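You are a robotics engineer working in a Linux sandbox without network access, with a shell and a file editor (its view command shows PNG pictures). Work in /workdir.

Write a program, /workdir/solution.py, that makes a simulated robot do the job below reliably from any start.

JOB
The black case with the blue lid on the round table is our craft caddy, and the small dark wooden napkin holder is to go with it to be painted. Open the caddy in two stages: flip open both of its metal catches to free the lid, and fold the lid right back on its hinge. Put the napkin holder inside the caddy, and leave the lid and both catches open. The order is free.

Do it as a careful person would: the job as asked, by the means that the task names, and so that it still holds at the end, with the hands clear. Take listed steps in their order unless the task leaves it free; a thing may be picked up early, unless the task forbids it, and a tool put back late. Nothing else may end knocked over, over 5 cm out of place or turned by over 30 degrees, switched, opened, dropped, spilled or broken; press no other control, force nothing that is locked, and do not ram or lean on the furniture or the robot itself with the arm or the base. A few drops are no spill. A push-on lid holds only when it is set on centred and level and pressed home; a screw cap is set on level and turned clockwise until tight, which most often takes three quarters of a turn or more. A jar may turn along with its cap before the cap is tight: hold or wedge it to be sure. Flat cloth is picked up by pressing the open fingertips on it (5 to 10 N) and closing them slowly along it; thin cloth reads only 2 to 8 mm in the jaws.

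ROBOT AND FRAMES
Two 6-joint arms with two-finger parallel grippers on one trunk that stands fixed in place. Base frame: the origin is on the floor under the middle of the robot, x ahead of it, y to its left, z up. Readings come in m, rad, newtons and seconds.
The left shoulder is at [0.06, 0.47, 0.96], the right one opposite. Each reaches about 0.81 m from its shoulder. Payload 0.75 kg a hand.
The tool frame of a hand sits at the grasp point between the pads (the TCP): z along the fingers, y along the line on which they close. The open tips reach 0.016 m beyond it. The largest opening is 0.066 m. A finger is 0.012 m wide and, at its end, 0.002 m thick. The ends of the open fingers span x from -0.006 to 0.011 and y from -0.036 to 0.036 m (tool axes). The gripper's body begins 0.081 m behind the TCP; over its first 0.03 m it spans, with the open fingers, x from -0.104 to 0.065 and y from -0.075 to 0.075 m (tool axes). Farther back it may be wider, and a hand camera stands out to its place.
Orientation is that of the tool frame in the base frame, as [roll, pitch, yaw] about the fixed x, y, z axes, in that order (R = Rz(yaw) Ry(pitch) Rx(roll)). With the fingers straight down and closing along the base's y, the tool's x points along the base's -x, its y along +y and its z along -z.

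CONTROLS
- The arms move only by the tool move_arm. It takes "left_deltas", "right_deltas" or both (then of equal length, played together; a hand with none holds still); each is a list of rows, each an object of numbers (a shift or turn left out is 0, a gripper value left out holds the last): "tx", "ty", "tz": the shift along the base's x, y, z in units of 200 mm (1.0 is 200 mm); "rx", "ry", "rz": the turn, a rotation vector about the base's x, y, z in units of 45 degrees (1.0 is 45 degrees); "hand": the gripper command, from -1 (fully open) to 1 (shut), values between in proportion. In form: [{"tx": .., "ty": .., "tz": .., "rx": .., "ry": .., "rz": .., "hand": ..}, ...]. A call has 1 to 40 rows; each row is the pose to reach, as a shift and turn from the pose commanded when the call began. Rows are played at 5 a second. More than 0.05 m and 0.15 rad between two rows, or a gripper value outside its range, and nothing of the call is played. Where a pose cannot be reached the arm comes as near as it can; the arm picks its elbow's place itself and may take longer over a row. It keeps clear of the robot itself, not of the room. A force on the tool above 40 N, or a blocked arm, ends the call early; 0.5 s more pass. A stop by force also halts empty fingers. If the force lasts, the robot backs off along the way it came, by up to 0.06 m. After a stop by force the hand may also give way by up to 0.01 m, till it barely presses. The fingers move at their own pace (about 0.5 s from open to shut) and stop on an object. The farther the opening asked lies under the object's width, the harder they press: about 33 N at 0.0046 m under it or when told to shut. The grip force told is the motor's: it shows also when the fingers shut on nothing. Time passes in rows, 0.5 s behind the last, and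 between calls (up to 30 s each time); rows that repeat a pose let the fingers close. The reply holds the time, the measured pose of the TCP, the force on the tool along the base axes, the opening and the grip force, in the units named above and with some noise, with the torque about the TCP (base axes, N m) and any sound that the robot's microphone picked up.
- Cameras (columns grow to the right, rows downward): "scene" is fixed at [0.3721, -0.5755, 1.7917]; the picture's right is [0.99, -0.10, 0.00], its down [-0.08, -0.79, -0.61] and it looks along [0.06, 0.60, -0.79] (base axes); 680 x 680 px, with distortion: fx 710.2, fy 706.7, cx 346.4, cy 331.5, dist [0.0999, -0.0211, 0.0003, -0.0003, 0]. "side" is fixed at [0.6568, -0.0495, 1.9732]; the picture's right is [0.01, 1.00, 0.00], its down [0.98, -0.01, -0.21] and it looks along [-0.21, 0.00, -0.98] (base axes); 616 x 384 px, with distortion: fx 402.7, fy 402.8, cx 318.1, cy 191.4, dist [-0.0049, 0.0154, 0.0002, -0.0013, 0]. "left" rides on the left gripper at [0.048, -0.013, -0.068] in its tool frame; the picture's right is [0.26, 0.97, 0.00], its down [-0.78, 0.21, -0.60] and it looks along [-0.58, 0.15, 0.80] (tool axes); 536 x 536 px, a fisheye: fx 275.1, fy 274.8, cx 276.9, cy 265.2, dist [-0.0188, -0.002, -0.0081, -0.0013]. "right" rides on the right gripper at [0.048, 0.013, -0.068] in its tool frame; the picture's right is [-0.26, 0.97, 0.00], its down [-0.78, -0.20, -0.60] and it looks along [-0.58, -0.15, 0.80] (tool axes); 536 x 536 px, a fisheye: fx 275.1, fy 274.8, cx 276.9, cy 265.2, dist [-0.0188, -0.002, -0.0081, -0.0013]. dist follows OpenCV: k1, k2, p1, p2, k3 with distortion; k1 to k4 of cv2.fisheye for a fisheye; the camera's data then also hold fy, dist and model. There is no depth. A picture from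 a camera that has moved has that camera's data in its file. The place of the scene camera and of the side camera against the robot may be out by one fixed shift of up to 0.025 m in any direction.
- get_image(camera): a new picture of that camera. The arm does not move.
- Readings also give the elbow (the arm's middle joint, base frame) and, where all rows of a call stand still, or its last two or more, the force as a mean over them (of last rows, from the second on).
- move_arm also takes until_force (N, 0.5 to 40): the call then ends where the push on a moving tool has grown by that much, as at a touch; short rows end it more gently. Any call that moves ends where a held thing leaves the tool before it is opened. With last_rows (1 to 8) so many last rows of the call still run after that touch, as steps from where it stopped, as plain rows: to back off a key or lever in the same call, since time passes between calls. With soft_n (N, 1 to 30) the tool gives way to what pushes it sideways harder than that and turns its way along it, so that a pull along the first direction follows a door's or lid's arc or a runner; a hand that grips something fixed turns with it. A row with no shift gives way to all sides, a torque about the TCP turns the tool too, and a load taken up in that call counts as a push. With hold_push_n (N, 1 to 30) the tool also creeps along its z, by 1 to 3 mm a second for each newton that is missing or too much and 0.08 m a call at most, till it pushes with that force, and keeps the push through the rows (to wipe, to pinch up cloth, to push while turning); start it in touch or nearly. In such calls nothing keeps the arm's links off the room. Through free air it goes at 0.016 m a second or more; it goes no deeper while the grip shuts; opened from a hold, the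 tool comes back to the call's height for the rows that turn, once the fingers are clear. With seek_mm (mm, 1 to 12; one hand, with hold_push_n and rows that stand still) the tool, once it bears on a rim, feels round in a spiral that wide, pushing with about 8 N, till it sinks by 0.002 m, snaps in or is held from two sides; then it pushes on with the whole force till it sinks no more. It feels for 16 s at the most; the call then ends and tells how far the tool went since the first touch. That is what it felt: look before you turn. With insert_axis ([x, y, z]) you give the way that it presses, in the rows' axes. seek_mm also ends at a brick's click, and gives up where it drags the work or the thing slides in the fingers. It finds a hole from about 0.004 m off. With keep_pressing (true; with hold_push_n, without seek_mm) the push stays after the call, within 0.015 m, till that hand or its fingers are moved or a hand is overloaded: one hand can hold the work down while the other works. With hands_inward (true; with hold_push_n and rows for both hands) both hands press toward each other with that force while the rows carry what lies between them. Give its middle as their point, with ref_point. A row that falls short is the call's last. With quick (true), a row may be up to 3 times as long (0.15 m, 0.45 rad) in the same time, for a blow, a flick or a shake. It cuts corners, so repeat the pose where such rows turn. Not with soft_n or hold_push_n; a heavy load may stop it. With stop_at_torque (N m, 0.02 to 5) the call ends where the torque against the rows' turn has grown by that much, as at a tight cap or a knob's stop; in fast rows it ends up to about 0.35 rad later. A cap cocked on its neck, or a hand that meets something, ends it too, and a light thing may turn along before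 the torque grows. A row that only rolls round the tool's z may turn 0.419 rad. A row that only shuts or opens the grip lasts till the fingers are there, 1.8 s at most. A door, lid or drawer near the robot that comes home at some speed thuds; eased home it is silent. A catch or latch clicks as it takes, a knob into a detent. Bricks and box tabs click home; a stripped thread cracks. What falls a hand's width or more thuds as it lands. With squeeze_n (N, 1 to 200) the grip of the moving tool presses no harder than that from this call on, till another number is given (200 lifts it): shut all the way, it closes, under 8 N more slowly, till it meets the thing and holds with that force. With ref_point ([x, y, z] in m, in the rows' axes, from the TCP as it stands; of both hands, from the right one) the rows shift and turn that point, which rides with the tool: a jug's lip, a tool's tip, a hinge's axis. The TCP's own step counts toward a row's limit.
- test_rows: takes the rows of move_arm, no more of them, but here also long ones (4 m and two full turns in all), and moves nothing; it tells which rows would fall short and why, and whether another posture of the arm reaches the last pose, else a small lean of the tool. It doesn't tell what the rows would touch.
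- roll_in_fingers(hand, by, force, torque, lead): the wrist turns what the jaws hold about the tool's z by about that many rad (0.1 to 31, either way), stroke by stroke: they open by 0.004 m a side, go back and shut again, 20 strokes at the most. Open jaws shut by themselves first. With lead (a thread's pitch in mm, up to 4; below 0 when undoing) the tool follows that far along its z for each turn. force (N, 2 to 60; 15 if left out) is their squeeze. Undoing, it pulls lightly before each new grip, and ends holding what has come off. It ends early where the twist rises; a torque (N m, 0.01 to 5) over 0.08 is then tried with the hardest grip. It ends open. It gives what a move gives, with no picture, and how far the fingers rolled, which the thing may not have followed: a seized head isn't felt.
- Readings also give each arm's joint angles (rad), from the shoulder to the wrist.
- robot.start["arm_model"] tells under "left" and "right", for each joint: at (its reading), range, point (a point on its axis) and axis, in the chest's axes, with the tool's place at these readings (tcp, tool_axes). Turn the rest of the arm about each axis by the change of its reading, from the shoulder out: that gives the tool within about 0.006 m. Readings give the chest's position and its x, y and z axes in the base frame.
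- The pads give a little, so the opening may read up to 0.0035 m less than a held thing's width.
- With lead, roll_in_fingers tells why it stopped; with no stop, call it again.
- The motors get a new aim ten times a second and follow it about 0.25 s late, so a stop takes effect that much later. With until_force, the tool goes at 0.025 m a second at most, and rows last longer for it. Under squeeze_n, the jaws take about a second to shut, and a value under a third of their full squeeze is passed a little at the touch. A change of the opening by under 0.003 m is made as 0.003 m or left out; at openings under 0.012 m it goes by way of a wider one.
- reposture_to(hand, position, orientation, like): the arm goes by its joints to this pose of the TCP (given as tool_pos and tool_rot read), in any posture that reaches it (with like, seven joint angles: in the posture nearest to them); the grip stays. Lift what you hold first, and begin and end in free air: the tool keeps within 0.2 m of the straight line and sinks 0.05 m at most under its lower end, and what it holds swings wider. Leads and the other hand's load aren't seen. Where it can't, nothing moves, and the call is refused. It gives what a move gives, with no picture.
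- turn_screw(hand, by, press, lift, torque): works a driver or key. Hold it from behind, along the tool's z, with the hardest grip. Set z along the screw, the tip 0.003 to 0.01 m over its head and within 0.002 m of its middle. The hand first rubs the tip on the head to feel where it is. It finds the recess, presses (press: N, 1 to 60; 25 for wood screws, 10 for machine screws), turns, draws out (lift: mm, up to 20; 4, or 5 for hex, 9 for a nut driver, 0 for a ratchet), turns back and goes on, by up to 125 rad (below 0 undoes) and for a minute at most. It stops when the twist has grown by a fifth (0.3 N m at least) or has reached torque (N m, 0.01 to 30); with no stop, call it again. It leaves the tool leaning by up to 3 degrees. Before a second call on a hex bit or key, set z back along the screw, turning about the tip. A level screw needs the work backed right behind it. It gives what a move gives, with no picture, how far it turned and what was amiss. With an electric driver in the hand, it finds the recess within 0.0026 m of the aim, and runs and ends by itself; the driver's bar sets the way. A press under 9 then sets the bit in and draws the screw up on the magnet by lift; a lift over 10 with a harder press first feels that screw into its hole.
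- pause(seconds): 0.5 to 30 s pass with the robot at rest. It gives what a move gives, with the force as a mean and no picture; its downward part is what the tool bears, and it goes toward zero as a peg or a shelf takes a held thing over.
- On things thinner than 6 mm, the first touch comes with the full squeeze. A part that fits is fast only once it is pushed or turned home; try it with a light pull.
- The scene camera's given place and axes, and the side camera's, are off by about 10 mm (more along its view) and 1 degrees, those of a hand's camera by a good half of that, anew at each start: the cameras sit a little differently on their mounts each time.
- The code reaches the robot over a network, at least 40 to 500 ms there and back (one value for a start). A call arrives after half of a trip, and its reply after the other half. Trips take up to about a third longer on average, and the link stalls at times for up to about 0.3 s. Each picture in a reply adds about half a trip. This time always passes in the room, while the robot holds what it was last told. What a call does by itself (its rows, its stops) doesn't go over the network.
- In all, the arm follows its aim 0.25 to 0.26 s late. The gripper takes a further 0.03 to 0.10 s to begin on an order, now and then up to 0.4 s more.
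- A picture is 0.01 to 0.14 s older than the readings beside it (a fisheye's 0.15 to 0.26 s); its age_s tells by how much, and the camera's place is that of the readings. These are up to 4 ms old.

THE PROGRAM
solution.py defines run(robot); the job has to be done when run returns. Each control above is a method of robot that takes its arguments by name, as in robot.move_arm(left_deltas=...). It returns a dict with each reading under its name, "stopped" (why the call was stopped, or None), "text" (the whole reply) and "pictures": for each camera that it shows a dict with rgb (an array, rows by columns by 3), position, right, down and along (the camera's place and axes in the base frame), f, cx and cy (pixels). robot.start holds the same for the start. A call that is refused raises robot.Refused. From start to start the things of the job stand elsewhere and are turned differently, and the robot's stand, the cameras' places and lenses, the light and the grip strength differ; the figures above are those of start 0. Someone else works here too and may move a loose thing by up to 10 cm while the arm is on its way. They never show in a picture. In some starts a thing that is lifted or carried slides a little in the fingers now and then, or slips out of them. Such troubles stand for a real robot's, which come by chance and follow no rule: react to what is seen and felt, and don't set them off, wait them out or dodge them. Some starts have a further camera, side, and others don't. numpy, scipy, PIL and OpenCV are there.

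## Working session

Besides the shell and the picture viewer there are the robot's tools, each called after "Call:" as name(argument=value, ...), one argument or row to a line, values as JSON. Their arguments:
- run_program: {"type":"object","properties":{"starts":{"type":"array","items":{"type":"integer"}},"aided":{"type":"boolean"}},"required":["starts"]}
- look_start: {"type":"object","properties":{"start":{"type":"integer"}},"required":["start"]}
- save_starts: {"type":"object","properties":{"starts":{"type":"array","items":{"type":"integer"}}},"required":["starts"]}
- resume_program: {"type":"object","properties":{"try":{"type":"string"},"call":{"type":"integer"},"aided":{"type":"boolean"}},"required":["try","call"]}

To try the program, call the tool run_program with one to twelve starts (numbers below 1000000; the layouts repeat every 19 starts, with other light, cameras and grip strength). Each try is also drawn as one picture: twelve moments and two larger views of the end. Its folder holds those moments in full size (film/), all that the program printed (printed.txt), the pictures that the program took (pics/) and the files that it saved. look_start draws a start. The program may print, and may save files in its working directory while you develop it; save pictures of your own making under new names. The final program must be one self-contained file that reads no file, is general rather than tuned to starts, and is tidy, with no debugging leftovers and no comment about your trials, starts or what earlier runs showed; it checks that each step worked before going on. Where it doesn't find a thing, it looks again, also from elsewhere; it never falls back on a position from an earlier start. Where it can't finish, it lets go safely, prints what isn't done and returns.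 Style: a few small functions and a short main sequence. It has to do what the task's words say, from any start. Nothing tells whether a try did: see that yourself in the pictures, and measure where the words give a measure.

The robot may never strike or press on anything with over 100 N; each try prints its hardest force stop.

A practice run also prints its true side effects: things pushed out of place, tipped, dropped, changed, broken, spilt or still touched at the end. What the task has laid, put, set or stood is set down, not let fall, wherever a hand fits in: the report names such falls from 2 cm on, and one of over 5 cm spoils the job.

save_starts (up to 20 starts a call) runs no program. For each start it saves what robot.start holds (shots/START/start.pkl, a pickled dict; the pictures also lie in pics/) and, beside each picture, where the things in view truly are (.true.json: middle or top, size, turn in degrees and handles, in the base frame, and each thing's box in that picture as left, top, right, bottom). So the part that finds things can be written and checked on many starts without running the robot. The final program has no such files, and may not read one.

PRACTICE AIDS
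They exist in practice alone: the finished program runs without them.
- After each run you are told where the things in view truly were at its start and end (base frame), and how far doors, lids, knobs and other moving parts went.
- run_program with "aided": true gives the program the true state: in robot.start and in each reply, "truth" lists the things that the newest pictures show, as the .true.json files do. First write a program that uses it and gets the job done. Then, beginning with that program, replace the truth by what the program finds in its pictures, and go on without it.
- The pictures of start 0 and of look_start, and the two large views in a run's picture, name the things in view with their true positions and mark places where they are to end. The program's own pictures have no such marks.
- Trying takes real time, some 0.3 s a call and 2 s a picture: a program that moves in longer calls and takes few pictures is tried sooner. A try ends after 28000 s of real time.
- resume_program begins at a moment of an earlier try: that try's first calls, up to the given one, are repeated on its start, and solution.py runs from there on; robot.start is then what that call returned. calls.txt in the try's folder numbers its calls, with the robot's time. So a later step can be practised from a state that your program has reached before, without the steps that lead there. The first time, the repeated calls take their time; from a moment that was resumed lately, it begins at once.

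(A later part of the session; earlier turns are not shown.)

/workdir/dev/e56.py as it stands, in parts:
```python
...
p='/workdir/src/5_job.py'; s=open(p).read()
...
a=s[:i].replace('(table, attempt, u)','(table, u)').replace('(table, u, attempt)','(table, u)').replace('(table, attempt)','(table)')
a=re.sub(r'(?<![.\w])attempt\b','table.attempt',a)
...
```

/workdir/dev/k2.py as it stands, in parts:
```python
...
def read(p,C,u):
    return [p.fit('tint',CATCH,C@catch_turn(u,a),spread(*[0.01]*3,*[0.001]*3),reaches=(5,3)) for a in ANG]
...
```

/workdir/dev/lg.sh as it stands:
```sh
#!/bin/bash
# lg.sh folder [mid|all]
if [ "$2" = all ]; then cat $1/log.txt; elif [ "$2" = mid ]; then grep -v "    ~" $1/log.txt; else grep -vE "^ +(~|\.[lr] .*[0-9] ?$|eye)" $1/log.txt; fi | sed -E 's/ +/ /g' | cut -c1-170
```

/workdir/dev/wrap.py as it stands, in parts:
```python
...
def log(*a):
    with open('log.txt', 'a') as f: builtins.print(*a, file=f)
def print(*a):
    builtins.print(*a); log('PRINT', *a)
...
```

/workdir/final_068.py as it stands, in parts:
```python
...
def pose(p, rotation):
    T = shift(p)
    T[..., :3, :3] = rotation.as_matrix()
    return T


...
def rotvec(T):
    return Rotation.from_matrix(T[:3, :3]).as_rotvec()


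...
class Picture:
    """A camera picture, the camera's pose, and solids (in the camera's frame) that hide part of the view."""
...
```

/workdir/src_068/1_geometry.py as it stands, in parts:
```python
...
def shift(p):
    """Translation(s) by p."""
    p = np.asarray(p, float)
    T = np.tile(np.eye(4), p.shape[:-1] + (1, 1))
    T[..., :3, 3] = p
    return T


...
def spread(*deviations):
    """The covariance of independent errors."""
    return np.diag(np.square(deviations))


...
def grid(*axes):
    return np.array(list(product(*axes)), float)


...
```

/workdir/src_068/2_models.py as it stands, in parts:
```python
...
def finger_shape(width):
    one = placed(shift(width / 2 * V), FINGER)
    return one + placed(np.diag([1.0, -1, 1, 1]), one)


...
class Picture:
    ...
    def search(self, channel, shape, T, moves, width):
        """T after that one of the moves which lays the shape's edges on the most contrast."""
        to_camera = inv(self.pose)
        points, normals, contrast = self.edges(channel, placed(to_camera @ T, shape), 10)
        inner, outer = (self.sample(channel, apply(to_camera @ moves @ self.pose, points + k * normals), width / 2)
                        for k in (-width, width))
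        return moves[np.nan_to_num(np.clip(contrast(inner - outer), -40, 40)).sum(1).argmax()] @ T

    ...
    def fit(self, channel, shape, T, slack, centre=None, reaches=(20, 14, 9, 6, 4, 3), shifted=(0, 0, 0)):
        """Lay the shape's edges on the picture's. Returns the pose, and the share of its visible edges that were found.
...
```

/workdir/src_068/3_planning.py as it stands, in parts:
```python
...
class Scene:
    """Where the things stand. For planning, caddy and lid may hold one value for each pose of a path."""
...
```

View /workdir/runs/072_start578/film.png

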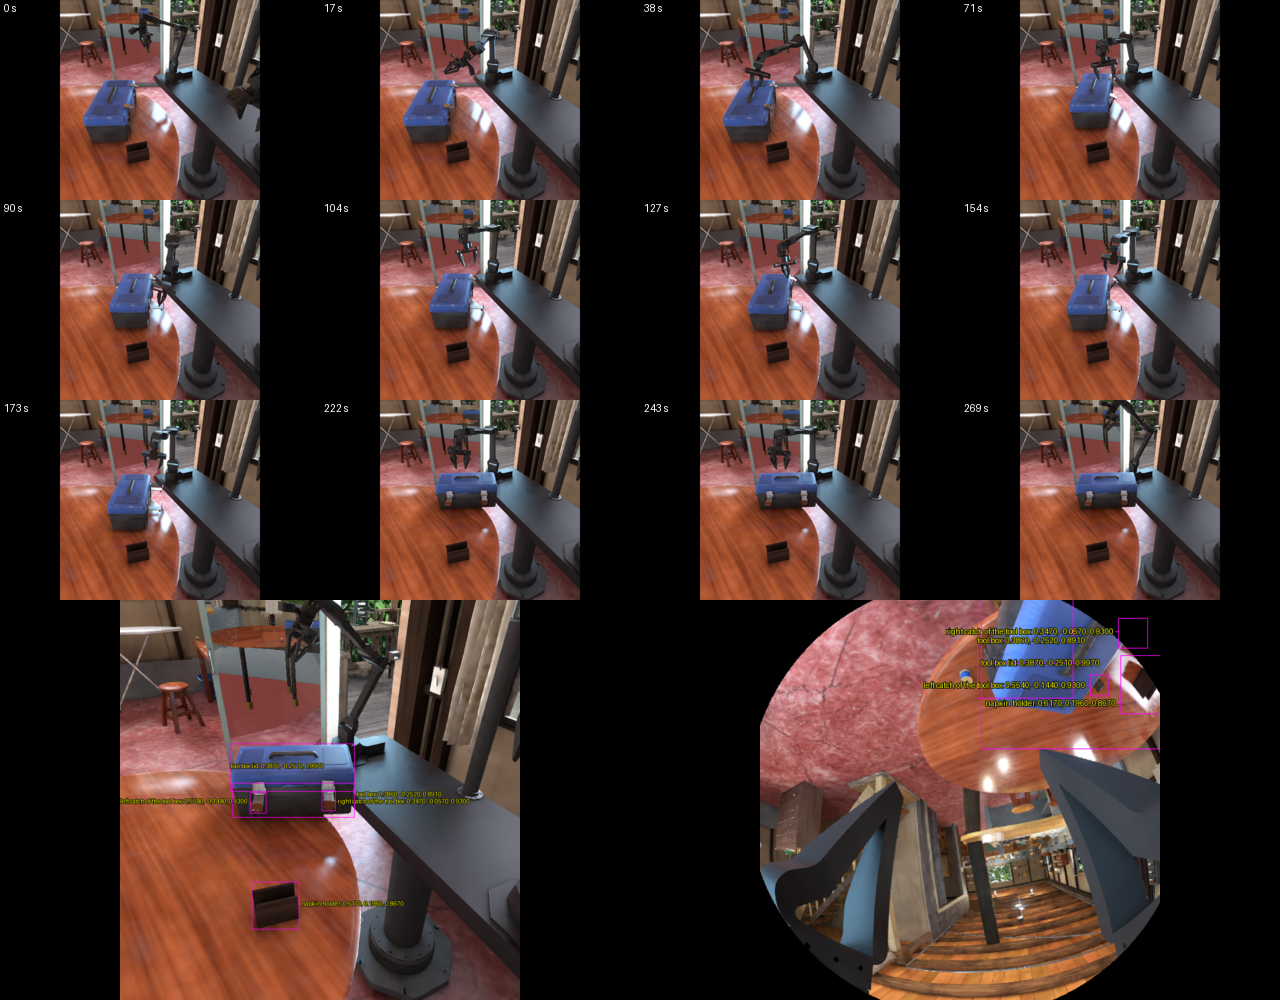

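```bash
cd /workdir; python - <<'EOF'
import re,glob,numpy as np
fin=[];n=0
for f in sorted(glob.glob('runs/*/log.txt')):
    if f<'runs/030': continue
    t=open(f).read()
    if 'survey' not in t: continue
    for s in ('left','right'):
        e=[(np.array(a.split(),float),float(m)) for a,m in re.findall(r'eye %s \[(.*?)\] m([\d.]+)'%s,t)]
        if not e: continue
        n+=1; fin.append([*e[-1][0],len(e),max(m for _,m in e)])
        z=np.array([x[0] for x in e])
        if np.ptp(z,axis=0).max()>4: print(f[5:-8],s[0],' '.join(f"{x[2]:.0f}/{m:.2f}" for x,m in e[:9]))
fin=np.array(fin); print(n,fin.mean(0),fin.std(0),np.percentile(fin[:,2],[0,1,5,50,95,99,100]),np.percentile(fin[:,4],[0,5,25,50]))
EOF
sed -n 100,222p src/2_models.py
```

```text
033_start79 l -5/0.78 -5/0.70 -5/0.79 -5/0.43 -5/0.38 -24/0.80
044_start3 l 12/0.66 -7/0.75
050_start359 l -7/0.61 7/0.89
051_start333 l -1/0.57 14/0.77 14/0.84
072_start578 r -4/0.76 -4/0.74 -4/0.61 -4/0.57 -4/0.58 -4/0.75 -4/0.76 -23/0.80
072_start584 l 2/0.59 2/0.57 -10/0.66 -10/0.65 3/0.73 3/0.70 3/0.70 3/0.69 3/0.70
228 [ 0.23070175 -0.76491228  0.14868421  2.20175439  0.8520614 ] [3.45562413 3.69406785 6.9384985  2.01171928 0.05853965] [-24.    -16.8   -12.2     0.1    11.565  15.592  20.6  ] [0.67 0.73 0.82 0.87]
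class Picture:
    """A camera picture, the camera's pose, and solids (in the camera's frame) that hide part of the view."""

    def __init__(self, data):
        self.lens, self.cover = data, []
        axes = np.column_stack([data["right"], data["down"], data["along"]])
        self.pose = pose(data["position"], Rotation.from_matrix(axes))
        rgb = np.asarray(data["rgb"], np.float32)
        self.channels = {"blue": rgb[..., 2] - rgb[..., 0], "dark": -60 * np.log(rgb.max(-1) + 12),
                         "tint": gaussian_filter(np.log(rgb + 12) @ [90, 0, 90j], 1)}

    def pixels(self, points):
        """Rows and columns of points given in the camera's frame."""
        lens, k = self.lens, self.lens["dist"]
        x, y, z = np.moveaxis(points, -1, 0)
        if lens["model"] == "fisheye":
            r = np.hypot(x, y) + 1e-12
            t = np.arctan2(r, z)
            s = np.where(t < 1.07, t * np.polyval([*k[::-1], 1], t * t), 9) / r
            a, b = x * s, y * s
        else:
            x, y = x / z, y / z
            r = np.minimum(x * x + y * y, 1.5)
            s = 1 + r * (k[0] + r * (k[1] + r * k[4]))
            a, b = x * s + 2 * k[2] * x * y + k[3] * (r + 2 * x * x), y * s + k[2] * (r + 2 * y * y) + 2 * k[3] * x * y
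        return [lens["fy"] * b + lens["cy"], lens["f"] * a + lens["cx"]]

    def sample(self, channel, points, blur=0):
        return map_coordinates(gaussian_filter(self.channels[channel], blur), self.pixels(points), order=1, cval=np.nan)

    def see(self, channel, points, blur=0):
        return self.sample(channel, apply(inv(self.pose), points), blur)

    def cast(self, solids, rays):
        """Which solid each ray meets first (-1: none), and its kind."""
        solids = solids + self.cover
        depths = np.array([s.depth(rays) for s in solids])
        first = np.where(np.isfinite(depths.min(0)), depths.argmin(0), -1)
        return first, np.array([s.kind for s in solids] + [BACKGROUND])[first]

    def shows(self, points):
        """Which of the points are in the picture and not hidden."""
        return np.isfinite(self.see("blue", points)) & (self.cast([], apply(inv(self.pose), points))[0] < 0)

    def edges(self, channel, solids, gap):
        """Visible edge points, normals one pixel long, and a function that turns steps across them into contrast.

        For the tint, any step on any edge counts; else only steps of the right sign, on outlines."""
        f = self.lens["f"]
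        lines = [s.outline(gap / f, channel == "tint") for s in solids]
        points, normals = (np.vstack(part) for part in zip(*lines))
        owner = np.repeat(np.arange(len(lines)), [len(line[0]) for line in lines])
        normals *= norm(points, axis=1)[:, None] / f
        first, kinds = self.cast(solids, np.vstack([points + k * normals for k in (-2.5, -0.3, 0.3, 3)]))
        deep, inner, outer, beyond = kinds.reshape(4, -1)
        keep = (first.reshape(4, -1)[1] == owner) & (deep == inner) & (outer == beyond)
        keep &= np.isfinite(self.sample("blue", points))
        if channel == "tint":
            keep &= np.maximum(inner, outer) < IGNORED
            return points[keep], normals[keep], np.abs
        keep &= (inner != outer) & (np.maximum(inner, outer) == BLUE) | (inner == DARK) & (outer == BACKGROUND)
        return points[keep], normals[keep], partial(np.multiply, np.sign(inner - outer)[keep])

    def search(self, channel, shape, T, moves, width):
        """T after that one of the moves which lays the shape's edges on the most contrast."""
        to_camera = inv(self.pose)
        points, normals, contrast = self.edges(channel, placed(to_camera @ T, shape), 10)
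        inner, outer = (self.sample(channel, apply(to_camera @ moves @ self.pose, points + k * normals), width / 2)
                        for k in (-width, width))
        return moves[np.nan_to_num(np.clip(contrast(inner - outer), -40, 40)).sum(1).argmax()] @ T

    def offsets(self, channel, solids, reach):
        """Edge points, their normals, how many pixels off the picture has each edge, and whether it has one."""
        points, normals, contrast = self.edges(channel, solids, 4)
        across = self.sample(channel, points + np.multiply.outer(np.arange(-reach - 3, reach + 4), normals))
        step = np.nan_to_num(contrast(sliding_window_view(across, 7, 0) @ [0.2, 0.4, 0.4, 0, -0.4, -0.4, -0.2])).T
        peak = (np.minimum(step, 60 + 0.2 * step) * (1 - 0.5 * np.linspace(-1, 1, 2 * reach + 1)**2)).argmax(1)
        j = np.clip(peak, 1, 2 * reach - 1)
        a, b, c = (step[np.arange(len(j)), j + k] for k in (-1, 0, 1))
        fraction = np.clip((a - c) / (2 * np.minimum(a + c - 2 * b, -1e-6)), -1, 1)
        return points, normals, j - reach + fraction, (b > 14) & (peak == j)

    def fit(self, channel, shape, T, slack, centre=None, reaches=(20, 14, 9, 6, 4, 3), shifted=(0, 0, 0)):
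        """Lay the shape's edges on the picture's. Returns the pose, and the share of its visible edges that were found.

        slack is the covariance of its turn and shift, in the frame centre; shifted is how much of that T has used."""
        centre = T if centre is None else centre
        frame, prior, total = inv(centre) @ self.pose, inv(slack), np.r_[np.zeros(3), shifted]
        for reach in reaches:
            points, normals, off, found = self.offsets(channel, placed(inv(self.pose) @ T, shape), reach)
            n = normals @ frame[:3, :3].T / (normals**2).sum(1)[:, None]
            J, off, x = np.hstack([np.cross(apply(frame, points), n), n])[found], off[found], np.zeros(6)
            for scale in np.maximum(0.7, 0.7 * reach * 0.6 ** np.arange(8)):
                weight = 0.2 / scale**2 / (1 + ((off - J @ x) / scale)**2)**2
                x = np.linalg.solve(J.T @ (weight[:, None] * J) + prior, J.T @ (weight * off) - prior @ total)
            total += x
            T = centre @ pose(x[3:], Rotation.from_rotvec(x[:3])) @ inv(centre) @ T
        return T, (np.abs(off - J @ x) < 1.3).sum() / (len(points) + 12)

    def votes(self, T, shapes, points):
        """How well each of the shapes tells which of the points (in T's frame) look blue."""
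        T = inv(self.pose) @ T
        rays = apply(T, points)
        blue = self.sample("blue", rays)
        blue /= max(np.percentile(np.nan_to_num(blue), 90), 50)
        kinds = np.array([self.cast(placed(T, shape), rays)[1] for shape in shapes])
        return (kinds == BLUE) @ np.nan_to_num(np.clip(blue - 0.45, -0.3, 0.3))


ON_TABLE = spread(1e-4, 1e-4, 0.2, 0.05, 0.05, 1e-4)
SEEN_FROM_HAND = spread(0.04, 0.04, 0.2, 0.03, 0.03, 0.01)


def slides(reach, step, turns=(0,), centre=(0, 0, 0)):
    """Moves over the table."""
    g = grid(*[np.arange(-reach, reach + 1e-6, step)] * 2, turns)
    return shift(g * [1, 1, 0]) @ spin(UP, g[:, 2], centre)


def find_caddy(picture):
    """Pose and match of the shut caddy, from the largest blue oblong at the height of its lid."""
    cells = grid(np.arange(0.1, 1.1, 0.008), np.arange(-0.7, 0.7, 0.008), [TABLE + 0.17]).reshape(125, -1, 3)
    blue = np.nan_to_num(np.clip(picture.see("blue", cells) - 15, 0, 55)).astype(np.float32)
```

```bash
cd /workdir/dev; nproc; cat ../runs/072_start578/pics/000_left.json | tr -d ' \n' | cut -c1-600; echo; cat > y1.py <<'EOF'
import sys,glob,json,pickle,re,os
sys.path.insert(0,'/workdir')
from multiprocessing import Pool
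import final_068 as S
from final_068 import *
from PIL import Image
def load(p):
    d=json.load(open(p[:-4]+'.json')); d['rgb']=np.array(Image.open(p).convert('RGB')); return d
st=pickle.load(open(sorted(glob.glob('/workdir/shots/*/start.pkl'))[0],'rb'))
NOM={s: inv(Picture(st['pictures'][s]).pose) @ pose(st[s+'_tool_pos'],Rotation.from_euler('xyz',st[s+'_tool_rot'])) for s in ('left','right')}
if __name__=='__main__':
    for f in sorted(glob.glob('/workdir/shots/*/start.pkl'))[:6]:
        st=pickle.load(open(f,'rb')); s='left'
        T=inv(Picture(st['pictures'][s]).pose) @ pose(st[s+'_tool_pos'],Rotation.from_euler('xyz',st[s+'_tool_rot']))
        print(T[:3,3], np.degrees(rotvec(T)))
    print({k:v for k,v in st['pictures'][s].items() if k!='rgb'})
EOF
./py y1.py
```

```text
2
{"position":[0.2519,0.4569,1.2238],"right":[-0.2592,0.9658,0.0019],"down":[0.7788,0.2078,0.5917],"along":[0.5711,0.1549,-0.8061],"f":275.1,"cx":276.9,"cy":265.2,"fy":274.8,"dist":[-0.0188,-0.002,-0.0081,-0.0013],"model":"fisheye","age_s":0.198}

[3.84413696e-05 1.27114839e-03 8.29250427e-02] [ 31.18459184  24.04095784 -72.46149855]
[-5.62055921e-05  1.23036021e-03  8.28189776e-02] [ 31.27583615  23.94127704 -72.44579825]
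[-0.0001289   0.00111203  0.08281067] [ 31.17703042  23.97200997 -72.46064617]
[9.79719531e-06 1.34824000e-03 8.29238334e-02] [ 31.18705897  24.04172222 -72.35147576]
[0.00017403 0.00112008 0.08268358] [ 31.1441551   23.98502455 -72.42257013]
[0.00020225 0.00130759 0.08251006] [ 31.15607243  23.93082514 -72.45377678]
{'position': array([0.2521, 0.4571, 1.2238]), 'right': array([-0.2525,  0.9676,  0.002 ]), 'down': array([0.781 , 0.2025, 0.5907]), 'along': array([ 0.5712,  0.1508, -0.8068]), 'f': 275.1, 'cx': 276.9, 'cy': 265.2, 'fy': 274.8, 'dist': array([-0.0188, -0.002 , -0.0081, -0.0013]), 'model': 'fisheye', 'age_s': 0.192}
```

```bash
cd /workdir/dev; cat > y2.py <<'EOF'
from y1 import *
def eye(d,side):
    picture=Picture(d); reading=picture.pose@NOM[side]
    fingers = finger_shape(0.0659)
    errors = grid(*[np.arange(-0.012, 0.013, 0.0015)] * 2, np.arange(-0.024, 0.025, 0.002))
    tool = picture.search("dark", fingers, reading, shift(errors @ picture.pose[:3, :3].T), 4)
    tool, match = picture.fit("dark", fingers, tool, spread(*[0.005] * 3, *[0.01] * 3), picture.pose, (8, 5, 3, 3))
    return 1000*(inv(picture.pose)@tool-NOM[side])[:3,3], match
def wide(run,side):
    """pictures taken with open fingers, by the log"""
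    t=open(run+'/log.txt').read(); w=66; flags=[]; last=None
    for l in t.split('\n'):
        m=re.match(r'  \.([lr]) #.* w([\d.]+) ',l)
        if m:
            last=m[1]
            if m[1]==side[0]: w=float(m[2])
        if l.startswith('  register '+side[0]) or l.startswith(('  nearby','  fallen')) and last==side[0]: flags.append(w>60)
        if l.startswith('  held') or 'hand doesn' in l: break
    P=sorted(glob.glob(f'{run}/pics/*_{side}.png'))
    return P[:1]+[p for p,f in zip(P[1:],flags) if f]
def job(a):
    run,side=a; D=[load(p) for p in wide(run,side)[:9]]
    single=[eye(d,side) for d in D]
    mean=[single[0]]+[eye({**D[0],'rgb':np.mean([d['rgb'] for d in D[:k]],0)},side) for k in range(2,len(D)+1)]
    return a,single,mean
if __name__=='__main__':
    A=[('/workdir/runs/'+r,s) for r,s in [('033_start79','left'),('044_start3','left'),('050_start359','left'),('051_start333','left'),('072_start578','right'),('072_start584','left')]]
    import time; t=time.time()
    for a,s,m in Pool(2).map(job,A):
        print(a); print('  single',' '.join(f'{e[2]:.0f}/{q:.2f}' for e,q in s)); print('  mean  ',' '.join(f'{e[2]:.0f}/{q:.2f}' for e,q in m))
    print(time.time()-t)
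EOF
./py y2.py
```

```text
('/workdir/runs/033_start79', 'left')
  single -5/0.78 -5/0.68 -5/0.79
  mean   -5/0.78 -5/0.77 -5/0.82
('/workdir/runs/044_start3', 'left')
  single 12/0.66 -7/0.75
  mean   12/0.66 -0/0.60
('/workdir/runs/050_start359', 'left')
  single 7/0.70 7/0.89 7/0.85 7/0.85 -5/0.61 7/0.77 8/0.62 8/0.63 7/0.83
  mean   7/0.70 7/0.81 7/0.89 7/0.89 7/0.89 7/0.91 7/0.91 7/0.91 7/0.91
('/workdir/runs/051_start333', 'left')
  single 2/0.51 14/0.77
  mean   2/0.51 14/0.85
('/workdir/runs/072_start578', 'right')
  single -4/0.77 -4/0.74 -5/0.63 -15/0.57 -15/0.58 -5/0.75 -4/0.77 -22/0.80 -22/0.80
  mean   -4/0.77 -4/0.83 -4/0.83 -4/0.82 -4/0.82 -4/0.90 -4/0.88 -4/0.88 -4/0.85
('/workdir/runs/072_start584', 'left')
  single 2/0.60 2/0.56 -10/0.65
  mean   2/0.60 2/0.67 2/0.70
2.8778934478759766
```

```bash
cd /workdir; dev/lg.sh runs/072_start584 | sed -E 's/ nap.*//' | awk '/== open_lid/{p=1} p' | uniq -c | head -50
```

```text
      1 == open_lid #71
      1  track m0.74 (0.460,-0.124,1) away 214 TRUE 95 95 -0 too[0.467, -0.125, 0.891]2.0/0
      1  holder m0.85 (0.571,0.324,12) z0.830 TRUE 95 95 -0 too[0.467, -0.125, 0.891]2.0/0
      1  pick 15.1 left 45
      1  pick 10.2 left 30
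      2  pick inf None None
      1  pick 12.2 left 30
      1  pick 11.7 left 30
      3  pick 15.3 left 45
      1  pick 15.5 left 45
      1  pick 9.3 left 30
      1  pick 6.4 left 15
      1  pick 8.3 left 0
      1  pick 8.9 left 15
      1  pick 7.7 left 15
      1  pick 7.3 left 15
      1  pick 5.6 left 15
      1  pick 4.3 left 15
      1  pick 4.2 left 15
      1  pick 4.4 left 15
      1  pick 4.5 left 15
      1  pick 10.2 left 30
      1 == slide_caddy #73
      1  plan the caddy right cost 2.8 z [ 0.17 0.98 -0.07] d0.493
      1  register r #76 m0.68 new[ 6 -9 1][-0.2 -0.7 -0.4] z[ 1. -1.1 1.3 -1.6 -1.3 2.1]
      1  track m0.90 (0.478,0.092,10) away 10 TRUE 95 95 -0 too[0.483, 0.091, 0.891]11.0/0
      1  pick 16.2 left 45
      1  pick inf None None
      1  plan the lid left cost 0.9 z [ 0.53 -0.18 -0.83] d0.535
      1  register l #91 m0.69 new[-12 1 4][-0.1 -0.5 -0.5] z[-0.6 -0.1 0.2 1.2 1.6 0.8]
      1 == swing_by_handle #91
      1  pressed 4 above 11.9 tip[ 2 -3 194] F[-9 5 11];
      1  lid 105.0 TRUE 95 95 105 too[0.482, 0.1, 0.891]10.0/0
      2  track m0.78 (0.477,0.101,9) away 16 TRUE 95 95 105 too[0.482, 0.1, 0.891]10.0/0
      1  holder m0.08 (0.591,0.237,15) z0.830 TRUE 95 95 105 too[0.482, 0.1, 0.891]10.0/0
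      1  holder m0.00 None TRUE 95 95 105 too[0.482, 0.1, 0.891]10.0/0
      1  holder m0.91 (0.555,0.325,12) z0.833 TRUE 95 95 105 too[0.482, 0.1, 0.891]10.0/0
      1 == pick_holder #110
      1  pick inf None None
      1 PRINT Setback: the
      1  track m0.78 (0.477,0.101,9) away 16 TRUE 95 95 105 too[0.482, 0.1, 0.891]10.0/0
      1  holder m0.08 (0.591,0.237,15) z0.830 TRUE 95 95 105 too[0.482, 0.1, 0.891]10.0/0
      1  holder m0.26 (0.533,0.451,117) z0.830 TRUE 95 95 105 too[0.482, 0.1, 0.891]10.0/0
      1  holder m0.91 (0.555,0.326,12) z0.832 TRUE 95 95 105 too[0.482, 0.1, 0.891]10.0/0
      1 == pick_holder #115
      1  pick inf None None
      1 PRINT Setback: the
      1  track m0.78 (0.477,0.101,9) away 16 TRUE 95 95 105 too[0.482, 0.1, 0.891]10.0/0
      1  holder m0.08 (0.591,0.236,15) z0.830 TRUE 95 95 105 too[0.482, 0.1, 0.891]10.0/0
      1  holder m0.23 (0.503,0.460,13) z0.830 TRUE 95 95 105 too[0.482, 0.1, 0.891]10.0/0
```

```bash
cd /workdir/dev; cat > y3.py <<'EOF'
from y2 import *
A=[(os.path.dirname(f),s) for f in sorted(glob.glob('/workdir/runs/*/log.txt')) if f>'/workdir/runs/030' and 'survey' in open(f).read() for s in ('left','right')]
R=Pool(2).map(job,A); pickle.dump(R,open('y3.pkl','wb'))
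for a,s,m in R:
    E=np.array([e for e,q in m]); S_=np.array([e for e,q in s])
    if len(m)>1 and (np.ptp(E[1:],axis=0).max()>2 or np.abs(np.median(S_,0)-E[-1]).max()>2):
        print(a[0][14:],a[1][0],'S',' '.join(f'{e[2]:.0f}/{q:.2f}' for e,q in s),'| M',' '.join(f'{e[2]:.0f}/{q:.2f}' for e,q in m))
print(len(R), sum(len(s) for a,s,m in R), 'single outliers', sum(np.abs(e-m[-1][0]).max()>3 for a,s,m in R for e,q in s), 'with m>=.8', sum(np.abs(e-m[-1][0]).max()>3 and q>=.8 for a,s,m in R for e,q in s))
EOF
timeout 550 ./py y3.py
```

```text
033_start74 r S 2/0.88 -6/0.57 | M 2/0.88 2/0.87
034_start78 l S 0/0.76 -8/0.51 -8/0.53 1/0.82 1/0.86 -5/0.55 -6/0.54 -6/0.54 -6/0.54 | M 0/0.76 0/0.81 1/0.79 1/0.81 1/0.81 1/0.83 1/0.84 1/0.79 -6/0.61
034_start80 r S -5/0.67 -5/0.91 -17/0.61 -5/0.79 -5/0.87 -6/0.88 -19/0.62 -19/0.58 -20/0.43 | M -5/0.67 -13/0.70 -5/0.92 -5/0.92 -5/0.92 -5/0.92 -5/0.90 -5/0.89 -5/0.89
034_start93 r S -3/0.90 -12/0.57 -3/0.79 -12/0.63 | M -3/0.90 -3/0.87 -3/0.89 -3/0.87
036_start81 r S -17/0.89 -26/0.59 | M -17/0.89 -17/0.89
038_start104 r S 14/0.71 14/0.90 14/0.85 15/0.90 14/0.90 14/0.72 14/0.72 15/0.89 14/0.87 | M 14/0.71 8/0.66 14/0.89 14/0.90 14/0.90 14/0.90 14/0.90 14/0.90 14/0.90
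038_start116 l S 6/0.76 27/0.46 1/0.56 1/0.64 6/0.67 -0/0.74 -0/0.77 -1/0.68 -0/0.68 | M 6/0.76 6/0.75 6/0.70 6/0.71 6/0.72 6/0.72 6/0.72 -0/0.67 -0/0.77
038_start93 r S -3/0.90 -13/0.60 -12/0.56 -21/0.58 -21/0.60 -12/0.66 -12/0.65 -13/0.67 | M -3/0.90 -3/0.88 -12/0.79 -12/0.75 -13/0.70 -12/0.71 -12/0.72 -12/0.72
043_start109 r S -13/0.90 -11/0.81 -22/0.57 -13/0.85 -13/0.86 -23/0.54 -23/0.53 -22/0.61 -22/0.61 | M -13/0.90 -12/0.87 -13/0.93 -13/0.93 -13/0.93 -13/0.93 -13/0.93 -13/0.92 -13/0.90
043_start93 r S -3/0.90 -12/0.55 -21/0.58 -12/0.64 -12/0.67 -13/0.67 -12/0.69 | M -3/0.90 -3/0.87 -12/0.77 -12/0.77 -12/0.74 -12/0.75 -12/0.72
044_start3 l S 12/0.66 -7/0.75 | M 12/0.66 -0/0.60
045_start8 r S 2/0.75 2/0.89 -5/0.48 -5/0.42 -4/0.51 -11/0.38 | M 2/0.75 2/0.91 2/0.91 2/0.81 2/0.75 2/0.64
046_start113 l S 7/0.68 -24/0.49 | M 7/0.68 7/0.79
046_start2 l S 3/0.64 -5/0.53 -5/0.56 3/0.70 3/0.70 -5/0.71 -5/0.70 -5/0.65 -5/0.67 | M 3/0.64 4/0.88 3/0.69 3/0.69 3/0.70 3/0.71 3/0.71 -5/0.80 -5/0.80
046_start3 r S -12/0.73 -24/0.61 -12/0.80 -24/0.66 -24/0.65 -12/0.89 -12/0.89 -22/0.51 -22/0.54 | M -12/0.73 -12/0.91 -12/0.91 -12/0.93 -12/0.93 -12/0.92 -12/0.91 -12/0.88 -12/0.84
046_start6 r S 3/0.79 -10/0.62 3/0.64 -10/0.63 -10/0.63 3/0.84 3/0.84 -11/0.63 -10/0.62 | M 3/0.79 3/0.80 3/0.80 3/0.85 3/0.82 3/0.82 3/0.88 3/0.78 3/0.76
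048_start308 r S -12/0.72 -13/0.92 -23/0.59 -23/0.62 -12/0.85 -13/0.85 -23/0.57 -25/0.59 -25/0.57 | M -12/0.72 -13/0.77 -12/0.93 -12/0.92 -12/0.93 -12/0.90 -12/0.89 -12/0.87 -12/0.86
049_start316 l S 5/0.70 23/0.45 23/0.43 -13/0.78 6/0.68 5/0.86 5/0.64 | M 5/0.70 6/0.53 -4/0.46 6/0.73 6/0.75 6/0.80 6/0.84
049_start318 r S 6/0.88 -9/0.44 -6/0.62 -6/0.63 7/0.88 7/0.89 -8/0.47 -8/0.48 6/0.91 | M 6/0.88 7/0.86 7/0.90 7/0.89 7/0.90 7/0.91 7/0.88 7/0.86 7/0.90
049_start319 l S 5/0.70 -9/0.63 | M 5/0.70 5/0.91
049_start321 r S -3/0.89 -3/0.66 -21/0.59 | M -3/0.89 -3/0.78 -11/0.59
049_start325 l S 5/0.72 -4/0.49 5/0.69 6/0.74 6/0.74 -2/0.55 -2/0.57 -4/0.54 -3/0.54 | M 5/0.72 5/0.86 5/0.83 5/0.83 5/0.81 6/0.85 6/0.86 6/0.84 -2/0.63
049_start348 r S -2/0.78 -2/0.86 -20/0.41 -13/0.61 -13/0.61 -8/0.57 -8/0.57 -13/0.57 -13/0.56 | M -2/0.78 -2/0.86 -2/0.79 -2/0.92 -2/0.90 -2/0.92 -2/0.92 -2/0.92 -2/0.92
050_start324 r S 8/0.88 8/0.83 1/0.62 -4/0.61 -4/0.61 8/0.85 8/0.85 -6/0.65 -6/0.66 | M 8/0.88 9/0.82 8/0.89 9/0.90 8/0.90 8/0.90 8/0.90 9/0.90 9/0.86
051_start333 l S 2/0.51 14/0.77 | M 2/0.51 14/0.85
051_start336 l S -9/0.68 -8/0.92 -8/0.65 -27/0.75 -19/0.60 -18/0.58 -26/0.78 -18/0.64 | M -9/0.68 -9/0.91 -9/0.92 -9/0.93 -8/0.91 -8/0.90 -8/0.88 -8/0.90
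051_start336 r S -13/0.88 0/0.46 -25/0.50 -13/0.91 -13/0.88 -13/0.88 -13/0.89 | M -13/0.88 -22/0.66 -22/0.65 -22/0.65 -22/0.62 -22/0.62 -22/0.62
051_start338 r S 6/0.74 6/0.89 6/0.74 6/0.76 -2/0.62 -2/0.61 6/0.67 6/0.68 6/0.86 | M 6/0.74 6/0.81 6/0.89 6/0.91 6/0.91 -4/0.61 6/0.91 6/0.91 6/0.91
051_start344 r S 5/0.88 -2/0.67 -2/0.68 -2/0.71 | M 5/0.88 5/0.62 5/0.60 -2/0.71
052_start336 l S -9/0.68 -9/0.90 -27/0.79 -9/0.83 -8/0.86 -19/0.59 -18/0.59 -26/0.78 -18/0.63 | M -9/0.68 -9/0.87 -8/0.88 -9/0.91 -8/0.91 -8/0.93 -8/0.93 -8/0.93 -8/0.93
052_start336 r S -13/0.88 -3/0.48 -3/0.45 -13/0.91 -13/0.91 | M -13/0.88 -13/0.90 -22/0.66 -22/0.64 -22/0.62
052_start338 r S 6/0.74 6/0.90 6/0.77 7/0.75 -1/0.61 -2/0.62 6/0.70 6/0.68 6/0.86 | M 6/0.74 6/0.86 6/0.89 6/0.91 6/0.91 -4/0.61 6/0.91 6/0.91 6/0.91
056_start439 l S -3/0.80 -12/0.52 -11/0.55 -3/0.77 -3/0.83 -12/0.58 -12/0.53 | M -3/0.80 -3/0.86 -3/0.81 -3/0.79 -3/0.84 -3/0.77 -10/0.60
072_start450 l S -3/0.60 -3/0.89 -22/0.71 -15/0.60 -14/0.59 -22/0.74 -12/0.63 -3/0.86 | M -3/0.60 -3/0.89 -3/0.90 -3/0.89 -3/0.84 -3/0.83 -3/0.87 -3/0.91
072_start450 r S -3/0.88 -11/0.48 -11/0.47 11/0.42 -2/0.92 -3/0.91 -3/0.91 | M -3/0.88 -3/0.86 -11/0.62 -11/0.63 -11/0.61 -3/0.92 -3/0.92
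072_start584 r S 4/0.86 -9/0.44 -9/0.62 -8/0.62 4/0.87 4/0.87 -9/0.56 -9/0.56 4/0.86 | M 4/0.86 4/0.88 4/0.91 4/0.83 4/0.90 4/0.89 4/0.89 4/0.89 4/0.90
072_start80 r S -5/0.67 -5/0.92 -17/0.61 -17/0.61 -5/0.88 -5/0.86 -19/0.61 -19/0.59 -6/0.89 | M -5/0.67 -13/0.71 -5/0.92 -5/0.92 -5/0.92 -5/0.91 -5/0.89 -5/0.89 -5/0.90
228 1304 single outliers 305 with m>=.8 18
```

```bash
cd /workdir; python - <<'EOF'
import re
t=open('src/3_planning.py').read()
for n in 'best crowding plan_shove shove_path plan_return plan_pick plan_delivery'.split():
    m=re.search(r'^def %s\(.*?(?=^\S)'%n,t+'\nX',re.S|re.M)
    print(m[0].rstrip() if m else n+' ?'); print()
print(re.search(r'^class Scene.*?(?=^\S)',t,re.S|re.M)[0])
EOF
```

```text
def best(paths, blocks, width, preference, hands):
    """The cheapest path for any of the hands. They are given with their mishaps, which make them dearer."""
    plans = []
    for side, mishaps in hands.items():
        cost = (1 + mishaps) * costs(side, paths, blocks, width, preference) + 1.5 * mishaps
        plans.append(Plan(cost.min(), side, paths[cost.argmin()]))
    return min(plans, key=lambda p: p.cost)

def crowding(scene, target):
    """The cost of the caddy coming near the table's edge, the trunk or other things on its way to the target."""
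    way = np.array(between(scene.caddy, target, 0.03, 0.1))
    swept = apply(way, grid(np.linspace(-0.197, 0.197, 21), np.linspace(-0.1, 0.1, 11), [0.02])).reshape(-1, 3)
    catch_ends = np.vstack([apply(way @ catch_turn(u, a), CATCH[-1].points) for u, a in scene.catches.items()])
    body_gap, catch_gap = (np.min(distance(points, scene.loose_blocks())) for points in (swept, catch_ends))
    return (excess(from_edge(target), 0.14, 0.08) + excess(swept[:, 0].min(), 0.27, 0.22)
            + 3 * excess(body_gap, 0.07, 0.015) + 8 * excess(catch_gap, 0.05, -0.025))

def plan_shove(scene, target):
    """Sliding the caddy with the shut fingertips against the side that faces away from the target."""
    way = heading(scene.caddy, target)
    shares = np.abs(way) / (0.197, 0.101, 1)
    options = grid(range(-60, 61, 15), (15, 30, 45), (0, 90, 180, 270))
    askew = np.degrees(np.arccos(abs(way[shares.argmax()])))
    between_catches = shares.argmax() == 1 and way[1] > 0
    preference = excess(askew, 8, 20) + 3 * between_catches + squares(options, 50, 60)
    holds = wall_holds(0.08 * UP - way / shares.max(), way, options, (0.08, 0.03))
    return plan_hold(scene, target, holds, 0, preference)

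shove_path ?

def plan_return(scene):
    """The cost of shoving the open caddy home, straight or along one of its axes at a time; and where to first."""
    def leg(start, target):
        there = scene.but(caddy=start)
        return plan_shove(there, target).cost + crowding(there, target)

    def by_way_of(T):
        cost, rest = leg(scene.caddy, T), (apart(T, scene.home)[0] / 0.012)**2
        return cost + (min(rest, 1 + leg(T, targets[0])) if rest > 1 and cost < IMPOSSIBLE else rest)

    targets = scene.caddy @ shift(apply(inv(scene.caddy), scene.home[:3, 3]) * [U + V, U + V / 2, U / 2 + V, U, V])
    return min(((by_way_of(T), T) for T in targets), key=lambda p: p[0])

def plan_pick(scene, sides):
    """The cost, hand, grip and slant that serve best for the holder's whole way."""
    plans = [(IMPOSSIBLE, None, None, None)]
    paths = np.array([[pick_path(scene.holder, grip, slant) for slant in SLANTS] for grip in GRIPS])
    for side in sides:
        cost = costs(side, paths, scene.but(holder=None).blocks(0), AJAR, 1.5 * (1 + paths[..., 3, 2, 2]) + SLANTS / 4)
        grips, cost = (a[cost.min(1) < IMPOSSIBLE] for a in (GRIPS, cost))
        if len(grips):
            cost += [p[:1] for p in plan_delivery(scene, side, scene.holder, grips)]
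            i, j = np.unravel_index(cost.argmin(), cost.shape)
            plans.append((cost[i, j], side, grips[i], SLANTS[j]))
    return min(plans, key=lambda p: p[0])

def plan_delivery(scene, side, holder, grips, pivots=(0,)):
    """For each of that hand's grips: the cost of getting the holder from that pose into the open caddy,
    and the other hand's grip and the meeting place if it has to change hands."""
    scene, plans = scene.but(lid=LID_OPEN, holder=None), []
    for grip in grips:
        cost, _, path = plan_place(scene, side, grip, pivots)
        plans.append((cost + toil(side, holder @ grip, path[0]), None, None))
    if min(p[0] for p in plans) < HANDOVER:
        return plans
    pairs = pair_costs(grips)
    places = {j: p for j in np.flatnonzero(pairs.min(0) < IMPOSSIBLE)
              if (p := plan_place(scene, OTHER[side], GRIPS[j])).cost < IMPOSSIBLE}
    if places:
        takes = list(places)
        stands, dislike = free_places(scene, np.arange(-0.18, 0.25, 0.06), (0.06, 0.17, 0.26), scene.caddy)
        take = meeting_costs(OTHER[side], stands, scene.blocks(0), GRIPS[takes], [p.path[0] for p in places.values()])
        take += [[p.cost] for p in places.values()]
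        for i, give in enumerate(meeting_costs(side, stands, scene.blocks(0), grips, holder @ grips)):
            total = HANDOVER + dislike + give + take + pairs[i, takes, None]
            j, k = np.unravel_index(total.argmin(), total.shape)
            plans[i] = min(plans[i], (total[j, k], GRIPS[takes[j]], stands[k]), key=lambda p: p[0])
    return plans

class Scene:
    """Where the things stand. For planning, caddy and lid may hold one value for each pose of a path."""

    def __init__(self):
        self.caddy = self.home = self.holder = None
        self.catches, self.lid, self.clutter = dict.fromkeys(CATCHES, 0.0), 0.0, []
        self.mishaps = Counter()

    def hands(self, sides=SHOULDER):
        return {side: self.mishaps[side] for side in sides}

    def but(self, **changes):
        other = copy.copy(self)
        vars(other).update(changes)
        return other

    def but_catch(self, u):
        return self.but(catches={k: a for k, a in self.catches.items() if k != u})

    def shape(self):
        """The caddy as it should look. A half open lid stands at no exact angle, so it only counts as hiding things."""
        body, *rest = caddy_shape(self.catches, self.lid)
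        return [body] + placed(np.eye(4), rest, None if self.lid in (0, LID_OPEN) else IGNORED)

    def astray(self):
        return (apart(self.caddy, self.home) > (0.035, 22)).any()

    def in_caddy(self, point):
        return self.lid == LID_OPEN and (np.abs(apply(inv(self.caddy), point)) < (0.2, 0.104, RIM)).all()

    def catch_block(self, u):
        return self.caddy @ catch_turn(u, self.catches[u]), (-0.02, -0.13, 0.1), (0.02, HOOK_EDGE, 0.188)

    def loose_blocks(self):
        holder = [] if self.holder is None else [(self.holder, *HOLDER_BOUNDS)]
        return holder + [(shift(p), (-0.02, -0.02, -0.02), (0.02, 0.02, 0.025)) for p in self.clutter]

    def blocks(self, height=0.04, hollow=False):
        """What the arms keep clear of: the table up to that height, the trunk, the wall and the things."""
        blocks = self.loose_blocks() + [(np.eye(4), *corners) for corners in [
            ((-9, -9, -9), (9, 9, TABLE + (0.2 if self.caddy is None else height))),
            ((-9, -9, -9), (0.21, 9, 0.9)), ((0.2, 0.62, -9), (9, 9, 9))]]
        if self.caddy is not None:
            top = self.caddy @ lid_turn(self.lid)
            parts = ROUND_THE_INSIDE if hollow else [(-0.2, 0.2, -0.104, 0.106)]
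            blocks += [(top, (-0.2, -0.102, 0.124), (0.2, 0.104, LID_TOP)),
                       (top, (-0.08, -0.01, LID_TOP), (0.08, 0.01, 0.195))]
            blocks += [(self.caddy, (a, c, 0), (b, d, RIM)) for a, b, c, d in parts]
            blocks += map(self.catch_block, self.catches)
        return blocks
```

```bash
cd /workdir/dev; cat > y4.py <<'EOF'
from y2 import *
R=pickle.load(open('y3.pkl','rb'))
def eye2(d,side):
    picture=Picture(d); reading=picture.pose@NOM[side]
    fingers = finger_shape(0.0659); fits=[]
    for depth in np.arange(-0.024, 0.025, 0.004):
        errors = grid(*[np.arange(-0.012, 0.013, 0.0015)] * 2, [depth])
        tool = picture.search("dark", fingers, reading, shift(errors @ picture.pose[:3, :3].T), 4)
        fits.append(picture.fit("dark", fingers, tool, spread(*[0.005] * 3, *[0.01] * 3), picture.pose, (8, 5, 3, 3)))
    tool,match=max(fits,key=lambda f:f[1])
    return 1000*(inv(picture.pose)@tool-NOM[side])[:3,3], match
def job2(r):
    (run,side),s,m=r; D=[load(p) for p in wide(run,side)[:9]]
    out=[]
    for k in range(1,len(D)+1):
        out.append(eye2({**D[0],'rgb':np.mean([d['rgb'] for d in D[:k]],0)},side))
        if out[-1][1]>0.88: break
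    return out
def run_rule(seq,stop):
    best=None; out=[]
    for e,q in seq:
        if best is None or (best[1]<stop and q>best[1]): best=(e,q)
        out.append(best)
    return out
if __name__=='__main__':
    import time; t=time.time()
    M2=Pool(2).map(job2,R); pickle.dump(M2,open('y4.pkl','wb')); print(time.time()-t, sum(map(len,M2)))
    for (a,s,m),m2 in zip(R,M2):
        truth=max(s+m+m2,key=lambda x:x[1])
        res={n:[np.abs(e-truth[0]).max()>3 for e,q in run_rule(seq,st)[1:]] for n,seq,st in (('A',s,.8),('B',m,.86),('D',m2,.86))}
        if any(map(any,res.values())) or truth[1]<0.74:
            print(a[0][14:],a[1][0],f'T {truth[0][2]:.0f}/{truth[1]:.2f}',{k:''.join('.X'[int(x)] for x in v) for k,v in res.items()},' '.join(f'{e[2]:.0f}/{q:.2f}' for e,q in m2))
EOF
timeout 570 ./py y4.py
```

```text
105.4631130695343 661
034_start80 r T -5/0.92 {'A': '........', 'B': 'X.......', 'D': '..'} -5/0.67 -6/0.80 -5/0.92
038_start113 l T 7/0.68 {'A': '', 'B': '', 'D': ''} 7/0.68
038_start116 l T -0/0.78 {'A': 'XXXXX...', 'B': 'XXXXXXX.', 'D': 'XXXXXXX.'} 6/0.76 6/0.75 6/0.70 6/0.71 6/0.72 -0/0.74 6/0.72 -0/0.74 -0/0.78
043_start212 l T -1/0.74 {'A': '.', 'B': '.', 'D': '.'} -1/0.71 -1/0.74
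044_start3 l T 12/0.82 {'A': 'X', 'B': '.', 'D': '.'} 12/0.66 12/0.82
044_start6 l T -4/0.68 {'A': '', 'B': '', 'D': ''} -4/0.68
045_start15 l T -3/0.72 {'A': '', 'B': '', 'D': ''} -3/0.72
045_start6 l T -4/0.68 {'A': '', 'B': '', 'D': ''} -4/0.68
046_start2 l T 4/0.88 {'A': '....XXXX', 'B': '........', 'D': '........'} 3/0.65 4/0.88 -4/0.71 -5/0.72 -5/0.73 -5/0.72 -5/0.71 -5/0.80 -5/0.80
049_start316 l T 5/0.86 {'A': '..XX..', 'B': '......', 'D': '......'} 5/0.70 6/0.53 6/0.57 6/0.73 6/0.75 6/0.80 6/0.84
049_start329 l T -1/0.72 {'A': '', 'B': '', 'D': ''} -1/0.72
051_start338 l T -11/0.69 {'A': '.', 'B': '.', 'D': '.'} -11/0.69 -11/0.69
052_start338 l T -11/0.69 {'A': '..', 'B': '..', 'D': '..'} -11/0.69 -11/0.69 -11/0.69
072_start578 r T -4/0.91 {'A': '......XX', 'B': '........', 'D': '.....'} -4/0.77 -4/0.83 -5/0.84 -5/0.83 -4/0.83 -4/0.91
072_start584 l T 2/0.71 {'A': '.X', 'B': '..', 'D': '..'} 2/0.60 2/0.67 2/0.71
072_start80 r T -5/0.92 {'A': '........', 'B': 'X.......', 'D': '..'} -5/0.67 -6/0.74 -5/0.92
```

```bash
cd /workdir; python - <<'EOF'
import re
t=open('src/3_planning.py').read()
for n in 'costs heading wall_holds plan_hold plan_tug plan_haul excess'.split():
    m=re.search(r'^def %s\(.*?(?=^\S)'%n,t+'\nX',re.S|re.M)
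    print(m[0].rstrip() if m else n+' ?'); print()
EOF
grep -n -A2 "ROUND_THE_INSIDE =\|^RIM\|RIM,.* = " src/*.py | cut -c1-170
```

```text
def costs(side, paths, blocks, width, preference=0.0):
    """The cost of each path; clearance is only worked out for paths within reach."""
    cost = strain(side, paths) + preference
    good = cost < IMPOSSIBLE
    if good.any():
        cost[good] += 3 * excess(room(side, paths[good], blocks, hand_points(width, 0.025)).min(-1), 1, 0.25)
    return cost

heading ?

def wall_holds(spot, way, options, way_out):
    """Holds with the fingertips on that spot of the caddy's side, for each yaw (from that way), pitch and roll.

    The way out goes so far up and so far back."""
    yaw, pitch, roll = options.T
    tips = (shift(spot) @ spin(UP, yaw + np.degrees(np.arctan2(way[1], way[0])))
            @ spin(V, 90 + pitch) @ spin(UP, roll) @ shift(-TIP))
    up, back = (0.06, 0, 0, 0, way_out[0]), (0.06, 0.025, 0, 0, way_out[1])
    return shift(np.outer(up, UP)) @ tips[:, None] @ shift(np.outer(back, -UP))

def plan_hold(scene, target, holds, width, preference):
    """The best of the holds: three poses that lead onto the caddy, and two that leave it at the target."""
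    stands = np.array([scene.caddy] * 3 + [target] * 2)
    blocks = scene.but(caddy=stands).blocks(0.02)
    return best(stands @ holds, blocks, width, preference, scene.hands(scene.free_sides()))

def plan_tug(scene, target):
    """Sliding the caddy by the lid's lip, pinched from above and below."""
    options = grid(range(-40, 41, 10), (4, 10, 16), (90, 270))
    askew = np.degrees(np.arccos(abs(heading(scene.caddy, target) @ V))) + 2 * apart(scene.caddy, target)[1]
    preference = 2 + 2 * excess(askew, 10, 35) + squares(options, 35, 14)
    return plan_hold(scene, target, wall_holds((0, -0.102, 0.13), V, options, (0, 0.05)), 0.022, preference)

def plan_haul(scene, target):
    """Sliding the caddy by its handle."""
    options = grid(np.linspace(-0.058, 0.058, 5), range(-48, 49, 8), range(-24, 25, 8), (0, 180))
    holds = np.array([handle_grip(*o, np.array([0.085, 0.04, 0, 0, 0.06])) for o in options])
    return plan_hold(scene, target, holds, 0.03, squares(options, 0.08, 60, 28))

def excess(x, easy, limit):
    """A cost that grows from 0 at easy to 1 at the limit, and steeply over the little that is possible beyond."""
    e = np.maximum((x - easy) / (limit - easy), 0)
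    return np.where(e > 1.12, IMPOSSIBLE, e**2 + 60 * np.maximum(e - 1, 0))

src/2_models.py:55:FLOOR, RIM, LID_TOP, HOOK_EDGE = 0.004, 0.123, 0.179, -0.0846
src/2_models.py-56-CATCHES, CATCH_OPEN, LID_OPEN = (-0.112, 0.112), 95.0, 105.0
src/2_models.py-57-
--
src/3_planning.py:12:ROUND_THE_INSIDE = [(-1, 1, -1, -0.095), (-1, 1, 0.095, 1), (-1, -0.191, -1, 1), (0.191, 1, -1, 1)]
src/3_planning.py-13-
src/3_planning.py-14-Plan = namedtuple("Plan", "cost side path")
```

```bash
cd /workdir; python - <<'EOF'
import re
t=open('src/3_planning.py').read()+open('src/1_geometry.py').read()
for n in 'room hand_points heading'.split():
    m=re.search(r'^def %s\(.*?(?=^\S)'%n,t+'\nX',re.S|re.M)
    print(m[0].rstrip() if m else n+' ?'); print()
EOF
ls runs/072_start584/state*; grep -n "hollow" src/*.py; cd dev; P=../runs/072_start584; ./py mont.py /workdir/view/a.png 3 420 $(ls $P/pics/*scene.png | tail -1) $(ls $P/pics/*side.png | tail -1) $(ls $P/pics/*left.png | tail -1)
```

```text
def room(side, paths, blocks, hand, margin=0.025):
    """Clearance at each pose, in margins; the nearer the fingertips, the less of it is needed."""
    wanted = np.clip(0.2 * np.abs(hand[:, 2] - 0.0155), 0.005, margin)
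    return np.minimum((distance(apply(paths, hand), blocks) / wanted).min(-1), arm_gap(side, paths, blocks) / margin)

def hand_points(width, free_depth):
    """Points that outline the hand, leaving out the fingers' last free_depth."""
    half = max(0.06, width / 2 + 0.042)
    return np.vstack([ridges(width, np.linspace(free_depth, 0.07, 4)),
                      grid(np.linspace(-0.04, 0.035, 4), np.linspace(-half, half, 6), [-0.111, -0.091, -0.072]),
                      grid([-0.104, -0.075], [-0.023, 0.023], [-0.13, -0.105, -0.081]),
                      grid([0.065], [-0.03, 0, 0.03], [-0.085, -0.06])])

def heading(A, B):
    """The direction in which B lies from A, in A's frame."""
    way = apply(inv(A), B[:3, 3]) + 1e-9
    return way / norm(way)

runs/072_start584/state010.pkl
runs/072_start584/state025.pkl
runs/072_start584/state039.pkl
runs/072_start584/state048.pkl
runs/072_start584/state049.pkl
runs/072_start584/state062.pkl
runs/072_start584/state071.pkl
runs/072_start584/state091.pkl
runs/072_start584/state105.pkl
runs/072_start584/state110.pkl
runs/072_start584/state115.pkl
runs/072_start584/state120.pkl
runs/072_start584/state125.pkl
runs/072_start584/state130.pkl
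runs/072_start584/state135.pkl
runs/072_start584/state140.pkl
src/3_planning.py:160:    def blocks(self, height=0.04, hollow=False):
src/3_planning.py:167:            parts = ROUND_THE_INSIDE if hollow else [(-0.2, 0.2, -0.104, 0.106)]
src/3_planning.py:421:    hidden = distance(sight, scene.but(holder=None).blocks(0, hollow=scene.in_caddy(point))).min(1) < 0
src/3_planning.py:475:        plans.append(best(paths, scene.blocks(0, hollow=True), 0.03, preference, {side: 0}))
```

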